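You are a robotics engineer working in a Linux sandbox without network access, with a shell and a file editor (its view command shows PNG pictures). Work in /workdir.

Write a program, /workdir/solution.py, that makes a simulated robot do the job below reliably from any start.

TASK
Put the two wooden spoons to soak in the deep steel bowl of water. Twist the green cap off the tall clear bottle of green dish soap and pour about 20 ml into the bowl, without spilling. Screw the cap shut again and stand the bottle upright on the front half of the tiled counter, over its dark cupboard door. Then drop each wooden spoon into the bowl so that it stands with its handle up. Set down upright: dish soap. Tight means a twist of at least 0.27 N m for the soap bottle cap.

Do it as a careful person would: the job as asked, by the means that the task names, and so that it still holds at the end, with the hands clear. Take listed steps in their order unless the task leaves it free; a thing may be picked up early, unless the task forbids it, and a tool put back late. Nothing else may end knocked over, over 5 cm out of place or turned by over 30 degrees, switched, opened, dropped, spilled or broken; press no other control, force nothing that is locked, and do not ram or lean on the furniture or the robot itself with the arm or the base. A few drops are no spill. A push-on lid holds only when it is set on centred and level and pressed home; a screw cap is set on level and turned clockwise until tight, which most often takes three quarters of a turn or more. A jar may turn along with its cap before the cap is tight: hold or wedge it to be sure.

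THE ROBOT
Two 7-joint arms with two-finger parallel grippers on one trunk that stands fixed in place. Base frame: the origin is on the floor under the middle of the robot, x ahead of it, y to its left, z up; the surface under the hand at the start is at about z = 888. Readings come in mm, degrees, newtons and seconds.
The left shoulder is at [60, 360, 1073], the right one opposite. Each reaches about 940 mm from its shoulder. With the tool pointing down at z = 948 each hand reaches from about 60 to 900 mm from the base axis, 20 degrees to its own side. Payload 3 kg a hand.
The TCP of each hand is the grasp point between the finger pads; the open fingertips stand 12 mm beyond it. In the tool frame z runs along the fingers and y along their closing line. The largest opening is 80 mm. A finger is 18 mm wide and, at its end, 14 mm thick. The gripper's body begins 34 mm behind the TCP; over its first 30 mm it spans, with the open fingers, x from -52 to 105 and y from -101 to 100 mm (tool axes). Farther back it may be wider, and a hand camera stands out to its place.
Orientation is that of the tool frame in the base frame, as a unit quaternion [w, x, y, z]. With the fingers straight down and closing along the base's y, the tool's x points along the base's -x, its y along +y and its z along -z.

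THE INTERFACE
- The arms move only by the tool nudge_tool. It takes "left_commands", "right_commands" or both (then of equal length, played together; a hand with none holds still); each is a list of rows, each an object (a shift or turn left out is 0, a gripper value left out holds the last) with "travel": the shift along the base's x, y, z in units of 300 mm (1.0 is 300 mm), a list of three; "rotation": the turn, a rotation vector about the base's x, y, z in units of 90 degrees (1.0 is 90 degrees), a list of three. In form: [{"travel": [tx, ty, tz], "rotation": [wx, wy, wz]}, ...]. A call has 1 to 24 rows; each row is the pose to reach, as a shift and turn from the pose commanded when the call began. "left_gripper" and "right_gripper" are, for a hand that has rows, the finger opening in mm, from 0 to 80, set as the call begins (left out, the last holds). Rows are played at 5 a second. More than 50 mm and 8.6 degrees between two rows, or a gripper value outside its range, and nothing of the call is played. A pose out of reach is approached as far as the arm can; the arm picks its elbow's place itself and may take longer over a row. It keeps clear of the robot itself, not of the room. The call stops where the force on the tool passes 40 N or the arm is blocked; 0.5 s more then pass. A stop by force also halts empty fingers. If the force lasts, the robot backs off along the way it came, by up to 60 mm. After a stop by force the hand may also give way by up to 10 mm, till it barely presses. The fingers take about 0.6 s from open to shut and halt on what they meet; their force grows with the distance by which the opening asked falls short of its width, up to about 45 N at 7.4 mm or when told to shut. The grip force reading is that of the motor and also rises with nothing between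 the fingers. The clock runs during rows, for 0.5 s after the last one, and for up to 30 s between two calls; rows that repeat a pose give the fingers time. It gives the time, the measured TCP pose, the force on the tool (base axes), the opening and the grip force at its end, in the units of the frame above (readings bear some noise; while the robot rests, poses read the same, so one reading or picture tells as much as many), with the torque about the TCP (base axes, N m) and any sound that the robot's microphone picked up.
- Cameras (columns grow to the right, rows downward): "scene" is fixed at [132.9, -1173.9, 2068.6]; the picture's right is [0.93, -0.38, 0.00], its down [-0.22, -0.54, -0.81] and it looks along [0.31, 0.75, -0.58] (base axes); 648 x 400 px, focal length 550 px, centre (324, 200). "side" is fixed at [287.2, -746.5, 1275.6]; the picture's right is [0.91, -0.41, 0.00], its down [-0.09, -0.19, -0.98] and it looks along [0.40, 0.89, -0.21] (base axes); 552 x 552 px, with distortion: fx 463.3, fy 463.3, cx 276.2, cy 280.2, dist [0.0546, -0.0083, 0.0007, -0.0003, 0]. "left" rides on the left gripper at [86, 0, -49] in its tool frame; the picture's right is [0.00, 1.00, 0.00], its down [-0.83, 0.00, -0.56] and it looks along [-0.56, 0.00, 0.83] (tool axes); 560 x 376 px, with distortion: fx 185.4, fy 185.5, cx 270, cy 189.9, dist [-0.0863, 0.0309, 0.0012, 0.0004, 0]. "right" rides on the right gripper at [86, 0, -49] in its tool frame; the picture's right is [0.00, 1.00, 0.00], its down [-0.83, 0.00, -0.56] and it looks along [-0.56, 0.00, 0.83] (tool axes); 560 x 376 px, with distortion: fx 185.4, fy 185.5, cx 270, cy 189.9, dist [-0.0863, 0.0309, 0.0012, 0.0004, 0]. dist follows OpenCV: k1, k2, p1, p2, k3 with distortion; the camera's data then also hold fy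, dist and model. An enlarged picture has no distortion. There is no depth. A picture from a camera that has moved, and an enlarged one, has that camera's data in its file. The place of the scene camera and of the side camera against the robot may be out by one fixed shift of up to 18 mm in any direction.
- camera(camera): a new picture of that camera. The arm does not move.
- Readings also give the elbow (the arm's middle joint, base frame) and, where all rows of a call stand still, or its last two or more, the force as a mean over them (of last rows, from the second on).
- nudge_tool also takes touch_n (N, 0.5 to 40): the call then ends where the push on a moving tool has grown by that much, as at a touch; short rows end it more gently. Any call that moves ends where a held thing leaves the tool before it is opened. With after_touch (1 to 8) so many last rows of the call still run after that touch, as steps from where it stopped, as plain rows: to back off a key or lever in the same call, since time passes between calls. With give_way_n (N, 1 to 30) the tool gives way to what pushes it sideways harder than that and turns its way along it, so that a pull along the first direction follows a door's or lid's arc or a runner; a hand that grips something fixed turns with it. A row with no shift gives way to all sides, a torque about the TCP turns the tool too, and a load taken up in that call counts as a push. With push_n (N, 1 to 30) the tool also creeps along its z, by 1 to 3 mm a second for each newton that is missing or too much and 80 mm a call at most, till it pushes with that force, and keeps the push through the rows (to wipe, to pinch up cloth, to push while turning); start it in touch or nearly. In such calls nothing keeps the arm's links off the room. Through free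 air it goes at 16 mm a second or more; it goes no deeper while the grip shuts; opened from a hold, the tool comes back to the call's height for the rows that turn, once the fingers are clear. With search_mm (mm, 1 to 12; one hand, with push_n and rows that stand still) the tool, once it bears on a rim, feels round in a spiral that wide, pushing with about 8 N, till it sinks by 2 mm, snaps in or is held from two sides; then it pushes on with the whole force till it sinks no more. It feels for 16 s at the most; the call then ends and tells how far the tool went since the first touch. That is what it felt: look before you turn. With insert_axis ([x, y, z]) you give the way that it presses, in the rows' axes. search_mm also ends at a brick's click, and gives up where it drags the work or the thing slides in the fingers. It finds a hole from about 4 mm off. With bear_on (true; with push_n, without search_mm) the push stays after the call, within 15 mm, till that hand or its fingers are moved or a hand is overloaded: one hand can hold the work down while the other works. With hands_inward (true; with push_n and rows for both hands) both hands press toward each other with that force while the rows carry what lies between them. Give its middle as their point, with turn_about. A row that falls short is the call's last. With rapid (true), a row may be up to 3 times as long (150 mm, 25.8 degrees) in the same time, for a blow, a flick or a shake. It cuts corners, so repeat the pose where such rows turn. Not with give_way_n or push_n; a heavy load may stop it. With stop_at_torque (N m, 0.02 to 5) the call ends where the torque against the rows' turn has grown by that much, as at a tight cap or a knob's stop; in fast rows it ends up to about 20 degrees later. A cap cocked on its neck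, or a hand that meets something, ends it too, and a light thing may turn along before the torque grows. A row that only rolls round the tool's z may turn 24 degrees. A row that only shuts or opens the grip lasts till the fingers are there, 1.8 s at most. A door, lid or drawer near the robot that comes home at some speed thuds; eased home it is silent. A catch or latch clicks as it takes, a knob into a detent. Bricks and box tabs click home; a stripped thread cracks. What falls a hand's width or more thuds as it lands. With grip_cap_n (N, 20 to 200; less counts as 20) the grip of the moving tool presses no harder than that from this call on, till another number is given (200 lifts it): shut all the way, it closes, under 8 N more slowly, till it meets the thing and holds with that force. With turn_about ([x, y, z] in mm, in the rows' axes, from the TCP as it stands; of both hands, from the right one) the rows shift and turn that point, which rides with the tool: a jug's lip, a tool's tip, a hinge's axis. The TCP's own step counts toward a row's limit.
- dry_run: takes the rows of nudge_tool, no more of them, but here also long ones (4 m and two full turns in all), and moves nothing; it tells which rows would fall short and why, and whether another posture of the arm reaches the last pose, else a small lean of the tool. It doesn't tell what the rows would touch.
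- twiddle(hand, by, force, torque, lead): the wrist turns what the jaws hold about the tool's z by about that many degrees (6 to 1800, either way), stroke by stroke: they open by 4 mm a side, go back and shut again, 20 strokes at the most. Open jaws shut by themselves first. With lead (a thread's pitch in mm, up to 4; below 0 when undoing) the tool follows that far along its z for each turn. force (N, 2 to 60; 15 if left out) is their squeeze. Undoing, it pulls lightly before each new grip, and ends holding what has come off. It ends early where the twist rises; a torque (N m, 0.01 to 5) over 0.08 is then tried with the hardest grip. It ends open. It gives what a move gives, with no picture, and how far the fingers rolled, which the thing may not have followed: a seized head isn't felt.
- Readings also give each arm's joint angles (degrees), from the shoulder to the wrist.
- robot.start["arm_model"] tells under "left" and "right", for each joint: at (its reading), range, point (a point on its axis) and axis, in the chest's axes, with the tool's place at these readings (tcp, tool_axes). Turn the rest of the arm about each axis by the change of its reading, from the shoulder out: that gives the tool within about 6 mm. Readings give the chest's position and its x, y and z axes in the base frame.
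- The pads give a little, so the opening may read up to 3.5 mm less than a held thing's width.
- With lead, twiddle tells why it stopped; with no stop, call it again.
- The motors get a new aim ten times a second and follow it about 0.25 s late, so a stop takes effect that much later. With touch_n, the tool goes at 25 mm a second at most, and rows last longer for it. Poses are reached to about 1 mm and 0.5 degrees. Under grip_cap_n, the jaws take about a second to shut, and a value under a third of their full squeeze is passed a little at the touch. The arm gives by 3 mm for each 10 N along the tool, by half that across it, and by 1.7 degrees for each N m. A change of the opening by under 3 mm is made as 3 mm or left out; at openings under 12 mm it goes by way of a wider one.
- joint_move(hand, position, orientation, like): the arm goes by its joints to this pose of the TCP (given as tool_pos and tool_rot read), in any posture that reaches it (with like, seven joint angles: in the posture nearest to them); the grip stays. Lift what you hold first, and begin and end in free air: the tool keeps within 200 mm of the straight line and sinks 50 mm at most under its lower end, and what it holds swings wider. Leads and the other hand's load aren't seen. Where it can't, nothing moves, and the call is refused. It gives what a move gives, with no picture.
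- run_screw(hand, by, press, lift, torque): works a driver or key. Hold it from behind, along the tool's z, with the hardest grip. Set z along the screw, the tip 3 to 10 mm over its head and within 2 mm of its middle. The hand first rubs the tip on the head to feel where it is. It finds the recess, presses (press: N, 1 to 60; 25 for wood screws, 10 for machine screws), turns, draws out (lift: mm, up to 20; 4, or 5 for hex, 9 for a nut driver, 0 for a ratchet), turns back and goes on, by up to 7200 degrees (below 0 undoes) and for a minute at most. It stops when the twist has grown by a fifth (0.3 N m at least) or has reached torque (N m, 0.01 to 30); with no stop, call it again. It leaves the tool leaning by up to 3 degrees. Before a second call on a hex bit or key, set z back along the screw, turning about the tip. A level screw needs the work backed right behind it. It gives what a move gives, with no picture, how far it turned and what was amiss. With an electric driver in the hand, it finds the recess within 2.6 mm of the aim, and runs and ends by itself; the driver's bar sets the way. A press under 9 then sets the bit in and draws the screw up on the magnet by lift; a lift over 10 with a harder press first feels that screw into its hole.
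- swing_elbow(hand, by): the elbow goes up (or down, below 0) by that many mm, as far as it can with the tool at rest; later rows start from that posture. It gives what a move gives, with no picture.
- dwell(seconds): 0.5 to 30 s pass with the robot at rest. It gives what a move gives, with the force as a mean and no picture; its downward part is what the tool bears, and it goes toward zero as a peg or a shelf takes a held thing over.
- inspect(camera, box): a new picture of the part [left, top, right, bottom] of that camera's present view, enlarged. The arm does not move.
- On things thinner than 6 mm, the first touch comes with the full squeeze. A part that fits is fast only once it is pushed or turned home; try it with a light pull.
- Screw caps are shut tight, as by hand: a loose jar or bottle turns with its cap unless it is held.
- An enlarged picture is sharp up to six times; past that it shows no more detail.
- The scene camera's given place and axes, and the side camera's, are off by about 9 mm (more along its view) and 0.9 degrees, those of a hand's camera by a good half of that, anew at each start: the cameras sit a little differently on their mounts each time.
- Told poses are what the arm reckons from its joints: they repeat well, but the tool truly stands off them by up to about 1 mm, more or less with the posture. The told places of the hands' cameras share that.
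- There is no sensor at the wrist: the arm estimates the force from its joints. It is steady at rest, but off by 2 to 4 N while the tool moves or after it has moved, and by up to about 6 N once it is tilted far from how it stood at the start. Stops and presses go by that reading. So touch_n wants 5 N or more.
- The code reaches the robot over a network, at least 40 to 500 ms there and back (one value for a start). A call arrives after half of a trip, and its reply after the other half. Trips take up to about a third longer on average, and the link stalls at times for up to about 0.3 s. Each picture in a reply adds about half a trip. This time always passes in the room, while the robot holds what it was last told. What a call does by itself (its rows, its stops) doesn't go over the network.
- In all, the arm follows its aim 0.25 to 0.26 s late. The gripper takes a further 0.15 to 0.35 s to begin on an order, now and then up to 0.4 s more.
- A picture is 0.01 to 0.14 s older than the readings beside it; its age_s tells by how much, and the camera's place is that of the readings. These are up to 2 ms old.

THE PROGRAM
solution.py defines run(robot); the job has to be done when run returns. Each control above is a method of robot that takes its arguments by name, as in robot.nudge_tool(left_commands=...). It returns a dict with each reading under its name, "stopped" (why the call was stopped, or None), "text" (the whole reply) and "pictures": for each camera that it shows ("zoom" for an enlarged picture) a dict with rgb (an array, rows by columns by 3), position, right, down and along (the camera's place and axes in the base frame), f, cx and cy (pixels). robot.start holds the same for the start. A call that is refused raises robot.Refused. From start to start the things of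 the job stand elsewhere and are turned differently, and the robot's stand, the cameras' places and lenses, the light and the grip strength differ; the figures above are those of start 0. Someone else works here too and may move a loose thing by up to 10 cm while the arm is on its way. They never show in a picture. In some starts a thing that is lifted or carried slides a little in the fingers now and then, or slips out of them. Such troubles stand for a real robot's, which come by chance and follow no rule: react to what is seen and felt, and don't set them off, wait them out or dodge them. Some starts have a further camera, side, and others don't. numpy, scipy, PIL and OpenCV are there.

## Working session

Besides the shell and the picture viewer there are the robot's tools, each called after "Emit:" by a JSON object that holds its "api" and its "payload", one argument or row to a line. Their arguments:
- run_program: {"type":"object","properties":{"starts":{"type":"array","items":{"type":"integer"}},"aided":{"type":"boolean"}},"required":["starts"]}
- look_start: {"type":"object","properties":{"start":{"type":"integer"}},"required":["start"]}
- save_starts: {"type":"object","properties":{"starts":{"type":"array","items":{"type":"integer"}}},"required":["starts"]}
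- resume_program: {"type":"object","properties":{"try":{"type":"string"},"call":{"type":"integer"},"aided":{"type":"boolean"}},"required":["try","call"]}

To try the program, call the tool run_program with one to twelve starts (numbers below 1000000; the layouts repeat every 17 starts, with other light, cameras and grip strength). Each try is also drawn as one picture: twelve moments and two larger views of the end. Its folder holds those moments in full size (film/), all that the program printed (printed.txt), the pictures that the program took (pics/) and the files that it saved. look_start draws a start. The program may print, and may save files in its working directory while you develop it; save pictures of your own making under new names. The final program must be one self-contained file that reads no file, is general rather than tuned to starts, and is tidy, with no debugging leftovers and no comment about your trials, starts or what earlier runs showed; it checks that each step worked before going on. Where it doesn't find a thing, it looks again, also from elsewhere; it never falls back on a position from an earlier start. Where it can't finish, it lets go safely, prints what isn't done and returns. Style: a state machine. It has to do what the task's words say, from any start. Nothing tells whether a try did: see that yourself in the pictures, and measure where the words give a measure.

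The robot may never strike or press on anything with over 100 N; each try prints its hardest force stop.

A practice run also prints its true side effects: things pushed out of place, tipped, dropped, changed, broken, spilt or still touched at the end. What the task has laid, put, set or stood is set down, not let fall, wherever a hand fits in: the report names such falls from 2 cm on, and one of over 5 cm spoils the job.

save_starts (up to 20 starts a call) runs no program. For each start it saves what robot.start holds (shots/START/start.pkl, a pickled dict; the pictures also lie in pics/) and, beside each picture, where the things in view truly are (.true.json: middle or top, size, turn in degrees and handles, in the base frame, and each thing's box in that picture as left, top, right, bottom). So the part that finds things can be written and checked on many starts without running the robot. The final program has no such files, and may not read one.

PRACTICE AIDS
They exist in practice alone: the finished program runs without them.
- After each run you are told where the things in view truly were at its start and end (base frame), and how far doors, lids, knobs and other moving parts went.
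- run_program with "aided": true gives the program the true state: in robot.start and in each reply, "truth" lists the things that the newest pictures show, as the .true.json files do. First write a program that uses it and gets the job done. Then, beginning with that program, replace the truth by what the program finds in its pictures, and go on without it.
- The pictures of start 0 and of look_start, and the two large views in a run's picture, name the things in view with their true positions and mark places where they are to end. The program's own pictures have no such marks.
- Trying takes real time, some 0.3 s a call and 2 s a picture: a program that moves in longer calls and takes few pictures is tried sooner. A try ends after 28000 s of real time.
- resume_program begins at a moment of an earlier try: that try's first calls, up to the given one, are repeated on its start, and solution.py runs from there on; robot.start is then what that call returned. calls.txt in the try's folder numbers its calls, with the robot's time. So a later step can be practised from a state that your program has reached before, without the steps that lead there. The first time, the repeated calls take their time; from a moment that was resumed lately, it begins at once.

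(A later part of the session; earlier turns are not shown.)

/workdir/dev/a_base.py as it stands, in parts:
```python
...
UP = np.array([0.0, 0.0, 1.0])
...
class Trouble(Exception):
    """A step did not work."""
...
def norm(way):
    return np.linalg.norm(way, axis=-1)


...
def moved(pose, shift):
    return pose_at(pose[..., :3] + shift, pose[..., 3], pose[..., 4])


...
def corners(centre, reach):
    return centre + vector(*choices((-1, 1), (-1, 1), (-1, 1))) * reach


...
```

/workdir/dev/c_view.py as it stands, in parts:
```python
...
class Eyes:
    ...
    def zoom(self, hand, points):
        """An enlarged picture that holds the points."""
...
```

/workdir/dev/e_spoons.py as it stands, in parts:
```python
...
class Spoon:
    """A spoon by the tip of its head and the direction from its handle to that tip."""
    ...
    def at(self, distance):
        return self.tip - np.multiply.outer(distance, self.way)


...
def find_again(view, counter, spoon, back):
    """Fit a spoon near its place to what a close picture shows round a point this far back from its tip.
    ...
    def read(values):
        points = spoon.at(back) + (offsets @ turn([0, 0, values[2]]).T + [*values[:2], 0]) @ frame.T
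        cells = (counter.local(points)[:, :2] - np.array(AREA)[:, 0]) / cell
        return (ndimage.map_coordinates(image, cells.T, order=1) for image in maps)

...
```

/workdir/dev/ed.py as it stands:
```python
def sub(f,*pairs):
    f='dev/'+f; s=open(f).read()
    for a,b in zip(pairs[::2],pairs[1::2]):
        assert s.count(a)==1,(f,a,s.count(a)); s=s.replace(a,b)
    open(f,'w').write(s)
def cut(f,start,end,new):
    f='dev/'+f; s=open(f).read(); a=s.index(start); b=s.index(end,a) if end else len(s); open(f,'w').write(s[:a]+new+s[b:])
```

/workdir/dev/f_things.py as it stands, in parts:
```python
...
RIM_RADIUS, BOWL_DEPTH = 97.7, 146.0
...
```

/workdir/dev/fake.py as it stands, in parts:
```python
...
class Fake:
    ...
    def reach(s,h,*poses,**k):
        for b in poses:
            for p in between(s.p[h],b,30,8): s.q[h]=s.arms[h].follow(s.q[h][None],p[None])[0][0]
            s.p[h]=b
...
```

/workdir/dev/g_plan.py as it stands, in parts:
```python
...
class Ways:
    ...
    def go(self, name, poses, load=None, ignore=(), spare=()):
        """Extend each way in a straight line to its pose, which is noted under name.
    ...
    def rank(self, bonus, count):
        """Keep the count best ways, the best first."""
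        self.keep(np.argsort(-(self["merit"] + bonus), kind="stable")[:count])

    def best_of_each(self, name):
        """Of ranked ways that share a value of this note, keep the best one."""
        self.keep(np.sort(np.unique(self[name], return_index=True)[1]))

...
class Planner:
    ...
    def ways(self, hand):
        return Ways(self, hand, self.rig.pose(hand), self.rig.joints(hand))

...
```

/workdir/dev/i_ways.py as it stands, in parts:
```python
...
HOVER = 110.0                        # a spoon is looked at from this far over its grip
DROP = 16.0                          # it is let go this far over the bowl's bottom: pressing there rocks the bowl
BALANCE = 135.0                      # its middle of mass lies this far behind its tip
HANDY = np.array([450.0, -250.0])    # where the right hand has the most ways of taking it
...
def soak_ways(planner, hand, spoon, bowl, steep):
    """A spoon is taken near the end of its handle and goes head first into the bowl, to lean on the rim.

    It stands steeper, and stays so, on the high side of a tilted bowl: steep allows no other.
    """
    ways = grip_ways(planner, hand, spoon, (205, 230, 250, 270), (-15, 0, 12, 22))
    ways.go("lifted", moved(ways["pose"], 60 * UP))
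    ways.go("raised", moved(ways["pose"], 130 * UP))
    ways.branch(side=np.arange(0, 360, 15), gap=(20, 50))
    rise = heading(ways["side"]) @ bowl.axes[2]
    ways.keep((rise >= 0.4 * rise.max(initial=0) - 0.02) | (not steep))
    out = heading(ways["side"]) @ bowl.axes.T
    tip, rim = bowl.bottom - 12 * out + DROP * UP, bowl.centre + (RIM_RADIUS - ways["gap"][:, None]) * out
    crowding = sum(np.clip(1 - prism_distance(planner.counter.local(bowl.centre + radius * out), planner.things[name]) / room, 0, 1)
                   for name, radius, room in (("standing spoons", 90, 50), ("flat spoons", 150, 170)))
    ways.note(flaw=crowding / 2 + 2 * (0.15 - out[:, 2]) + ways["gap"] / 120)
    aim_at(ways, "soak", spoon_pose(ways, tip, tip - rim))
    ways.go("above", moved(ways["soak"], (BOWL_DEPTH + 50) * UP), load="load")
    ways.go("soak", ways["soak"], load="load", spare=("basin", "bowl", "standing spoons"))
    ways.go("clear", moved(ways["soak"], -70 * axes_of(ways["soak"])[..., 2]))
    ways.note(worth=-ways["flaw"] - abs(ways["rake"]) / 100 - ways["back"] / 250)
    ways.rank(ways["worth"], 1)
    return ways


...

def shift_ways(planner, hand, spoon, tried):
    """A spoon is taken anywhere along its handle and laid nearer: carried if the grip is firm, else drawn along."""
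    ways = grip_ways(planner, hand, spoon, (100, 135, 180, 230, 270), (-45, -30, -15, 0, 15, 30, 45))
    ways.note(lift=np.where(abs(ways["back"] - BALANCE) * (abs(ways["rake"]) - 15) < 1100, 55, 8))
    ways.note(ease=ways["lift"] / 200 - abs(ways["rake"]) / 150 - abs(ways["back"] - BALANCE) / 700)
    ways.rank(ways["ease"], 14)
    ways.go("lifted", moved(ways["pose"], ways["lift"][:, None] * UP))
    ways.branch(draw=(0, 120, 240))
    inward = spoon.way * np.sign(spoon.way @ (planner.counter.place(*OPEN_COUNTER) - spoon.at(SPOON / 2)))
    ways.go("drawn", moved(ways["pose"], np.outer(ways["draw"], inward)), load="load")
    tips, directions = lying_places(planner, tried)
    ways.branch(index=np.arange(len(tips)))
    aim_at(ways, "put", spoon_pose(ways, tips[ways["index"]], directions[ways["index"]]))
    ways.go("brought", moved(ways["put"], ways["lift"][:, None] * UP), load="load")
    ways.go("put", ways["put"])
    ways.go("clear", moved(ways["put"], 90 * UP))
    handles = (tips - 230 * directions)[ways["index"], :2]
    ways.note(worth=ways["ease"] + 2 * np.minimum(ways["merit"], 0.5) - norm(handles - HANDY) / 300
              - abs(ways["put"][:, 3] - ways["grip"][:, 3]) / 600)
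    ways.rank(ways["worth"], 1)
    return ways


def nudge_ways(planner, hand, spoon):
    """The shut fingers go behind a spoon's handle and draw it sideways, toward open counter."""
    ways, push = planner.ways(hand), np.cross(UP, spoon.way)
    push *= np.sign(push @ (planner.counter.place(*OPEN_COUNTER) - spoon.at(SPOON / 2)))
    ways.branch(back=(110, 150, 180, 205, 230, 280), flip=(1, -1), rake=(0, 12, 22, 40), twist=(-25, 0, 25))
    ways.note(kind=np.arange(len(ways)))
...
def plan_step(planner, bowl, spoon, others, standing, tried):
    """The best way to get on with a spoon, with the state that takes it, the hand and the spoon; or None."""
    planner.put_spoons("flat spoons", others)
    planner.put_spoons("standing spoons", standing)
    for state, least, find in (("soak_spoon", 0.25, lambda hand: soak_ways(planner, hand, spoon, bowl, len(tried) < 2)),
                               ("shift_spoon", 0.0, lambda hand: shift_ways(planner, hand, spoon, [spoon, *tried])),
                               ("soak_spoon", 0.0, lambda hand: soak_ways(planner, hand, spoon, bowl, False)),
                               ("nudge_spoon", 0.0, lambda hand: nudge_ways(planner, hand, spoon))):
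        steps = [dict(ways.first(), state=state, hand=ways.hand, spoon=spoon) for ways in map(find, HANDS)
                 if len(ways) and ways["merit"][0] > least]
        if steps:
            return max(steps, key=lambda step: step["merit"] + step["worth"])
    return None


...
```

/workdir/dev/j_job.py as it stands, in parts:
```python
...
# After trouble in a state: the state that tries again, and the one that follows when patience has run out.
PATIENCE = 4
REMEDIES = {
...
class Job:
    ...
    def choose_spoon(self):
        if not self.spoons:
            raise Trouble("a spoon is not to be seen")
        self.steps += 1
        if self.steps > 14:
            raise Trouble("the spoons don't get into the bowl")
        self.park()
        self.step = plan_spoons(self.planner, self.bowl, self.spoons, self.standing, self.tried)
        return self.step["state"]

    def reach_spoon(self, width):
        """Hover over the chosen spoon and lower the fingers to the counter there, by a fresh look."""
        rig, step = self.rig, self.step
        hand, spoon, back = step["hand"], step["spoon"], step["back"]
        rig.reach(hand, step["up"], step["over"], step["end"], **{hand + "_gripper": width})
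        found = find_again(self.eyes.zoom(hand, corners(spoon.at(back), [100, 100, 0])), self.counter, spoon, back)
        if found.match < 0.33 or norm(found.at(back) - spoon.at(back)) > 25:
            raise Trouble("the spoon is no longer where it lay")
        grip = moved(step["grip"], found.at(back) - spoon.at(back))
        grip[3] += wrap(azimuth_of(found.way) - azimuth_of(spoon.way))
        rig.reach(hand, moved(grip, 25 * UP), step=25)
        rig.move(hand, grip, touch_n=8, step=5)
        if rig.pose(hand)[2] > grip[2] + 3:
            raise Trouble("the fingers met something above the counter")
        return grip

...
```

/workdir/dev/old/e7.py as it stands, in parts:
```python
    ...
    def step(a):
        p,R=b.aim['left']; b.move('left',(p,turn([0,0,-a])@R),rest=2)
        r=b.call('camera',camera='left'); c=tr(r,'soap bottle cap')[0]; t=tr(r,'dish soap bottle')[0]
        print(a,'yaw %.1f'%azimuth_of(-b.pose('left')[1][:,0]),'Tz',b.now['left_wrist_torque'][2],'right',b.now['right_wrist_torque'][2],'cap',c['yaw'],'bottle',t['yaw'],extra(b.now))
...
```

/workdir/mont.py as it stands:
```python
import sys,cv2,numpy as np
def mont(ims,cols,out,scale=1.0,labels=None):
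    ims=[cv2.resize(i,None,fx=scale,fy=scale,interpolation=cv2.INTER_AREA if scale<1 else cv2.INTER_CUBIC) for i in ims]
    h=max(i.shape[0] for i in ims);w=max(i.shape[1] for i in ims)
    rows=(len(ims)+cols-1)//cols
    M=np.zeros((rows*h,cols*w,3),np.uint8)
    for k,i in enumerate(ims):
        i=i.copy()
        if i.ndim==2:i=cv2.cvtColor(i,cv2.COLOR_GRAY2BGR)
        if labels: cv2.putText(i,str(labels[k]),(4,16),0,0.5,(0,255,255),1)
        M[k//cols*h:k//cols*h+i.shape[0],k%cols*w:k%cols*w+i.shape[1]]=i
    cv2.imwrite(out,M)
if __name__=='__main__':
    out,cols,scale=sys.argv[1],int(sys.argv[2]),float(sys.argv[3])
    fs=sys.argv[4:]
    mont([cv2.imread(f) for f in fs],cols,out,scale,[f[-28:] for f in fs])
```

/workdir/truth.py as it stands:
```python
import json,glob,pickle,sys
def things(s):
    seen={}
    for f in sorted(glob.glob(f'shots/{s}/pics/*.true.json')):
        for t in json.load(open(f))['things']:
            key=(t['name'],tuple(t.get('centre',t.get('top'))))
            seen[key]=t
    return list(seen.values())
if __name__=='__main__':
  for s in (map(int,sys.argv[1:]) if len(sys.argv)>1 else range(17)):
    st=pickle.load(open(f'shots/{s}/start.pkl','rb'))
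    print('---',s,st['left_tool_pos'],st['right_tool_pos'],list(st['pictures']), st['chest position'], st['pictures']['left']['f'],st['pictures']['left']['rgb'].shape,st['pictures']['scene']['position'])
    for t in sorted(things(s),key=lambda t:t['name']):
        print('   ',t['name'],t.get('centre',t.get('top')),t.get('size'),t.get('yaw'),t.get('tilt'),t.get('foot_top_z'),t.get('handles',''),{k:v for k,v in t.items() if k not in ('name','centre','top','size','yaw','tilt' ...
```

```bash
cd /workdir && python3 - <<'E'
exec(open('dev/ed.py').read())
sub('i_ways.py',"DROP = 16.0                          # it is let go this far over the bowl's bottom: pressing there rocks the bowl\n",
"DROPS = (16.0, 58.0)                 # it is let go this high over the bowl's bottom, or over one with a spoon on it\n",
"    It stands steeper, and stays so, on the high side of a tilted bowl: steep allows no other.\n",
"    It stands steeper, and stays so, on the high side of a tilted bowl: steep allows no other.\n    It touches nothing while it is held, as a light push rocks the bowl.\n",
"tip, rim = bowl.bottom - 12 * out + DROP * UP,","tip, rim = bowl.bottom - 12 * out + DROPS[0] * UP,",
'''    ways.go("above", moved(ways["soak"], (BOWL_DEPTH + 50) * UP), load="load")
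    ways.go("soak", ways["soak"], load="load",''','''    ways.go("above", moved(ways["soak"], (BOWL_DEPTH + 50) * UP), load="load")
    drop = DROPS[len(planner.things["standing spoons"]) > 0]
    ways.go("soak", moved(ways["soak"], (drop - DROPS[0]) * UP), load="load",''',
"def shift_ways(planner, hand, spoon, tried):","def shift_ways(planner, hand, spoon, bowl, tried):",
'''              - abs(ways["put"][:, 3] - ways["grip"][:, 3]) / 600)
    ways.rank(ways["worth"], 1)
''','''              - abs(ways["put"][:, 3] - ways["grip"][:, 3]) / 600)
    ways.rank(ways["worth"], len(ways))
    ways.best_of_each("index")
    for i, index in enumerate(ways["index"][:8]):    # the best place from which it goes into the bowl with ease
        then = soak_ways(planner, "right", Spoon(tips[index], directions[index]), bowl, True)
        if len(then) and then["merit"][0] > 0.5:
            ways["worth"][i] += 1
            break
    ways.rank(ways["worth"], 1)
''',"shift_ways(planner, hand, spoon, [spoon, *tried])","shift_ways(planner, hand, spoon, bowl, [spoon, *tried])","len(tried) < 2","len(tried) < 3")
sub('j_job.py','''    def reach_spoon(self, width):''','''    def look_at_spoon(self, spoon):
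        """The chosen spoon as the hand over it sees it, which has to be near where it was."""
        hand, back = self.step["hand"], self.step["back"]
        found = find_again(self.eyes.zoom(hand, corners(spoon.at(back), [100, 100, 0])), self.counter, spoon, back)
        if found.match < 0.3 or norm(found.at(back) - spoon.at(back)) > 22:
            raise Trouble("the spoon is no longer where it lay")
        return found

    def reach_spoon(self, width):''','by a fresh look."""','checking its place on the way."""',
'''        found = find_again(self.eyes.zoom(hand, corners(spoon.at(back), [100, 100, 0])), self.counter, spoon, back)
        if found.match < 0.33 or norm(found.at(back) - spoon.at(back)) > 25:
            raise Trouble("the spoon is no longer where it lay")
        grip =''','''        found = self.look_at_spoon(spoon)
        grip =''','''        rig.reach(hand, moved(grip, 25 * UP), step=25)
''','''        rig.reach(hand, moved(grip, 25 * UP), step=25)
        self.look_at_spoon(found)
''',"PATIENCE = 4","PATIENCE = 6","self.steps > 14","self.steps > 20")
E
cat dev/t5.py; cat dev/fake.py | head -50
```

```text
exec(open('dev/fake.py').read())
for n in map(int,sys.argv[1:]) if len(sys.argv)>1 else range(17):
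    C,rig,P,bowl,spoons,B=scene(n); P.put_spoons('flat spoons',spoons); foot,az=plan_work(P,bowl,spoons)
    P.put("bottle", (foot + 215 * UP, 215, 40), (foot + 280 * UP, 70, 22))
    for o in HANDS: rig.reach(o,pose_at([min(330,C.origin[0]-130), 400 if o == "left" else -450, 1300]))
    line=f'L{n} G{C.origin[:2]} foot{C.local(foot)[:2]}'; tried=[]; standing=[]; t=time.time()
    for k in range(7):
        if not spoons: break
        try: w=plan_spoons(P,bowl,spoons,standing,tried); state,sp,h=w['state'],w['spoon'],w['hand']
        except Trouble as e: line+='\n   FAIL'; break
        spoons=[s for s in spoons if s is not sp]
        line+=f"\n   {state[:5]} {h[0]} {C.local(sp.at(149.5))[:2].round()} {azimuth_of(sp.way):.0f} m{w['merit']:.2f} d{w['back']} f{w['flip']} r{w['rake']}"
        if state=='soak_spoon':
            line+=f" s{w['side']} g{w['gap']}"; standing.append(leaning_spoon(bowl,w['side'],-30)); tried=[]
        elif state=='shift_spoon':
            tried.append(sp); tip=w['put'][:3]+axes_of(w['put'])@w['tip']; spoons.append(Spoon(tip,heading(w['put'][3]-90*(1-w['flip'])))); line+=f" lift{w['lift']} draw{w['draw']}"
        else:
            c=sp.at(w['back'])+(w['drawn']-w['grip'])[:3]*0.85; d=sp.at(50)-c; d/=norm(d); spoons.append(Spoon(sp.at(50)+50*d,d))
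    print(line,' %.0fs'%(time.time()-t),flush=True)
exec(open('dev/load.py').read())
class Fake:
    def __init__(s,st):
        s.arms={h:Arm(st,h) for h in HANDS}; s.q={h:np.array(st[h+'_joint angles']) for h in HANDS}
        r=Rig.__new__(Rig); r.now=st; r.yaw=dict.fromkeys(HANDS,0.); s.p={h:r.pose(h) for h in HANDS}
    def pose(s,h): return s.p[h]
    def joints(s,h): return s.q[h]
    def reach(s,h,*poses,**k):
        for b in poses:
            for p in between(s.p[h],b,30,8): s.q[h]=s.arms[h].follow(s.q[h][None],p[None])[0][0]
            s.p[h]=b
def scene(n):
    st=pickle.load(open(f'shots/{n}/start.pkl','rb')); A=things(n); T={t['name']:t for t in A}; G=np.array(T['tiled counter'].get('centre',T['tiled counter'].get('top')))
    C=Counter(G[0],G[1],0); rig=Fake(st); P=Planner(rig,st,C); bowl=Bowl(C.place(106,-379,23),(8.3,-1))
    spoons=[Spoon(at_height(np.array(t['centre']),894)+heading(t['yaw'])*149.5,heading(t['yaw'])) for t in A if t['name']=='wooden spoon']
    P.put('bowl',(bowl.centre+15*UP,100,103))
    rig.reach('right',pose_at(C.place(-60,-400,345))); rig.reach('left',pose_at(C.place(-60,-90,350)))
    return C,rig,P,bowl,spoons,at_height(np.array(T['dish soap bottle']['centre']),TOP)
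def why(P,h,q,load=NO_LOAD):
    c,r=P.arms[h].balls(q[None],load); l=P.counter.local(c)[0]; out=[]
    for n,pr in [*P.things.items(),('top',WORKTOP)]:
        for k,p in enumerate(pr):
            d=prism_distance(l,p[None])-r[0]; out.append((round(float(d.min())),n,k,int(d.argmin())))
    return sorted(out)[:3],'slack %.0f'%P.arms[h].slack(q)
```

```bash
cd /workdir && (python3 dev/t5.py 0 1 2 3 4 5 6 7 8 > /tmp/a.txt & python3 dev/t5.py 9 10 11 12 13 14 15 16 > /tmp/b.txt; wait); cat /tmp/a.txt /tmp/b.txt | tr -s ' ' | tr -d '.' | tr '\n' ' ' | sed 's/ L/\nL/g'
```

```text
L0 G[630 200] foot[30 50]  soak_ r [-116 -168] -91 m100 d270 f-1 r12 s75 g20  shift l [237 -87] -3 m056 d230 f-1 r0 lift55 draw0  soak_ r [ 20 -115] 30 m078 d250 f-1 r0 s45 g20 12s
L1 G[630 250] foot[10 70]  soak_ r [ -86 -395] 74 m068 d250 f1 r0 s60 g20  shift l [ 159 -114] -171 m057 d135 f-1 r0 lift55 draw120  soak_ r [ -95 -330] 90 m100 d270 f-1 r22 s90 g20 14s
L2 G[680 150] foot[-10 90]  soak_ r [-116 -364] -90 m100 d270 f-1 r12 s75 g20  shift l [227 -94] 175 m069 d100 f1 r-30 lift55 draw120  soak_ r [ -95 -160] -90 m076 d230 f-1 r0 s45 g20 10s
L3 G[680 250] foot[-30 50]  soak_ r [ -84 -485] 103 m097 d270 f-1 r12 s60 g20  shift l [ 146 -128] 1 m090 d180 f-1 r15 lift55 draw240  soak_ r [ -95 -160] 90 m052 d205 f1 r0 s45 g20 21s
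L4 G[730 250] foot[-70 70]  shift l [ -63 -239] -87 m100 d230 f1 r0 lift55 draw0  soak_ r [ -95 -330] -90 m100 d270 f-1 r12 s60 g50  shift l [ 189 -128] -5 m070 d180 f-1 r30 lift55 draw0  soak_ r [ -95 -240] 90 m070 d205 f1 r12 s45 g50 19s
L5 G[680 200] foot[-30 70]  shift l [ -79 -261] 70 m100 d100 f-1 r0 lift55 draw0  soak_ r [ -95 -330] 90 m090 d270 f-1 r12 s75 g20  shift l [ 231 -136] -12 m100 d270 f-1 r15 lift55 draw0  soak_ r [ -40 -115] 60 m052 d205 f1 r0 s45 g20 17s
L6 G[430 150] foot[70 50]  soak_ r [ -65 -356] -79 m084 d250 f1 r12 s90 g20  nudge r [ 353 -195] -77 m022 d205 f1 r22  soak_ r [ 309 -218] -48 m064 d205 f1 r0 s60 g20 13s
L7 G[630 150] foot[30 50]  soak_ r [ -97 -325] 70 m080 d250 f1 r0 s75 g20  shift r [ 193 -150] 178 m026 d100 f1 r-45 lift55 draw240  soak_ r [ -95 -330] 90 m100 d270 f-1 r22 s105 g20 13s
L8 G[680 150] foot[-10 90]  soak_ r [-124 -314] 91 m100 d250 f-1 r22 s60 g20  shift r [135 -87] -114 m032 d100 f-1 r-15 lift55 draw0  soak_ r [ -95 -330] -90 m100 d250 f-1 r0 s90 g20 8s
L9 G[680 200] foot[-10 90]  shift l [ 244 -138] -177 m097 d100 f1 r-45 lift55 draw120  soak_ r [-132 -285] -89 m100 d270 f-1 r12 s75 g20  shift r [ 20 -70] -180 m097 d100 f1 r-45 lift55 draw240  soak_ r [ -95 -330] 90 m080 d270 f-1 r12 s45 g20 20s
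L10 G[630 250] foot[10 70]  soak_ r [ -91 -217] 71 m058 d230 f1 r12 s75 g20  shift r [ 192 -119] -176 m045 d100 f1 r-45 lift55 draw240  soak_ r [ -95 -330] 90 m071 d270 f-1 r12 s105 g20 12s
L11 G[730 200] foot[-50 90]  soak_ r [-131 -260] 97 m076 d270 f-1 r12 s60 g50  shift l [ 178 -127] 179 m100 d100 f1 r-30 lift55 draw0  soak_ r [ -95 -160] -90 m077 d230 f-1 r0 s75 g20 6s
L12 G[680 250] foot[-10 70]  shift l [-129 -202] 84 m100 d100 f-1 r0 lift55 draw0  soak_ r [ -95 -330] 90 m070 d270 f-1 r12 s75 g20  shift l [ 230 -140] -17 m047 d230 f-1 r15 lift55 draw120  soak_ r [ -95 -330] 90 m070 d270 f-1 r12 s45 g20 13s
L13 G[630 200] foot[30 50]  shift l [-103 -350] 108 m100 d135 f-1 r0 lift55 draw0  soak_ r [ -95 -160] 90 m059 d230 f1 r12 s60 g50  shift l [148 -74] -129 m053 d100 f-1 r0 lift55 draw240  soak_ r [ -95 -240] 90 m055 d205 f-1 r22 s105 g20 19s
L14 G[730 150] foot[-70 90]  soak_ r [ -97 -419] -73 m089 d270 f1 r-15 s60 g20  shift r [ 182 -111] 14 m091 d270 f1 r15 lift55 draw0  soak_ r [ -95 -330] 90 m090 d270 f-1 r12 s75 g50 18s
L15 G[680 250] foot[-10 70]  soak_ r [-108 -269] 94 m041 d250 f-1 r12 s45 g20  shift l [125 -41] 85 m026 d180 f-1 r0 lift55 draw120  soak_ r [ -95 -160] 90 m052 d205 f1 r0 s45 g20 17s
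L16 G[630 200] foot[-30 90]  soak_ r [ -83 -233] -111 m097 d270 f-1 r12 s60 g20  shift l [ 87 -19] 97 m072 d270 f-1 r0 lift55 draw0  soak_ r [ -95 -330] 90 m090 d270 f-1 r12 s105 g20 14s 
```

```bash
cd /workdir && ls dev && wc -l dev/[a-z]_*.py && cat build.sh
```

```text
a_base.py
b_rig.py
c_view.py
d_room.py
dbg.py
e_spoons.py
ed.py
f_things.py
fake.py
g_plan.py
h_ways.py
i_ways.py
j_job.py
load.py
old
spoononly.py
t1.py
t2.py
t3.py
t4.py
t5.py
t6.py
t7.py
t8.py
   95 dev/a_base.py
   67 dev/b_rig.py
  107 dev/c_view.py
   57 dev/d_room.py
  123 dev/e_spoons.py
  229 dev/f_things.py
  193 dev/g_plan.py
  115 dev/h_ways.py
  170 dev/i_ways.py
  521 dev/j_job.py
 1677 total
cd /workdir; if [ "$1" = final ]; then cat dev/[a-z]_*.py > solution.py; else cat dev/[a-z]_*.py dev/dbg.py $1 > solution.py; fi; python3 -c "import ast;ast.parse(open('solution.py').read())"; wc -l solution.py
```

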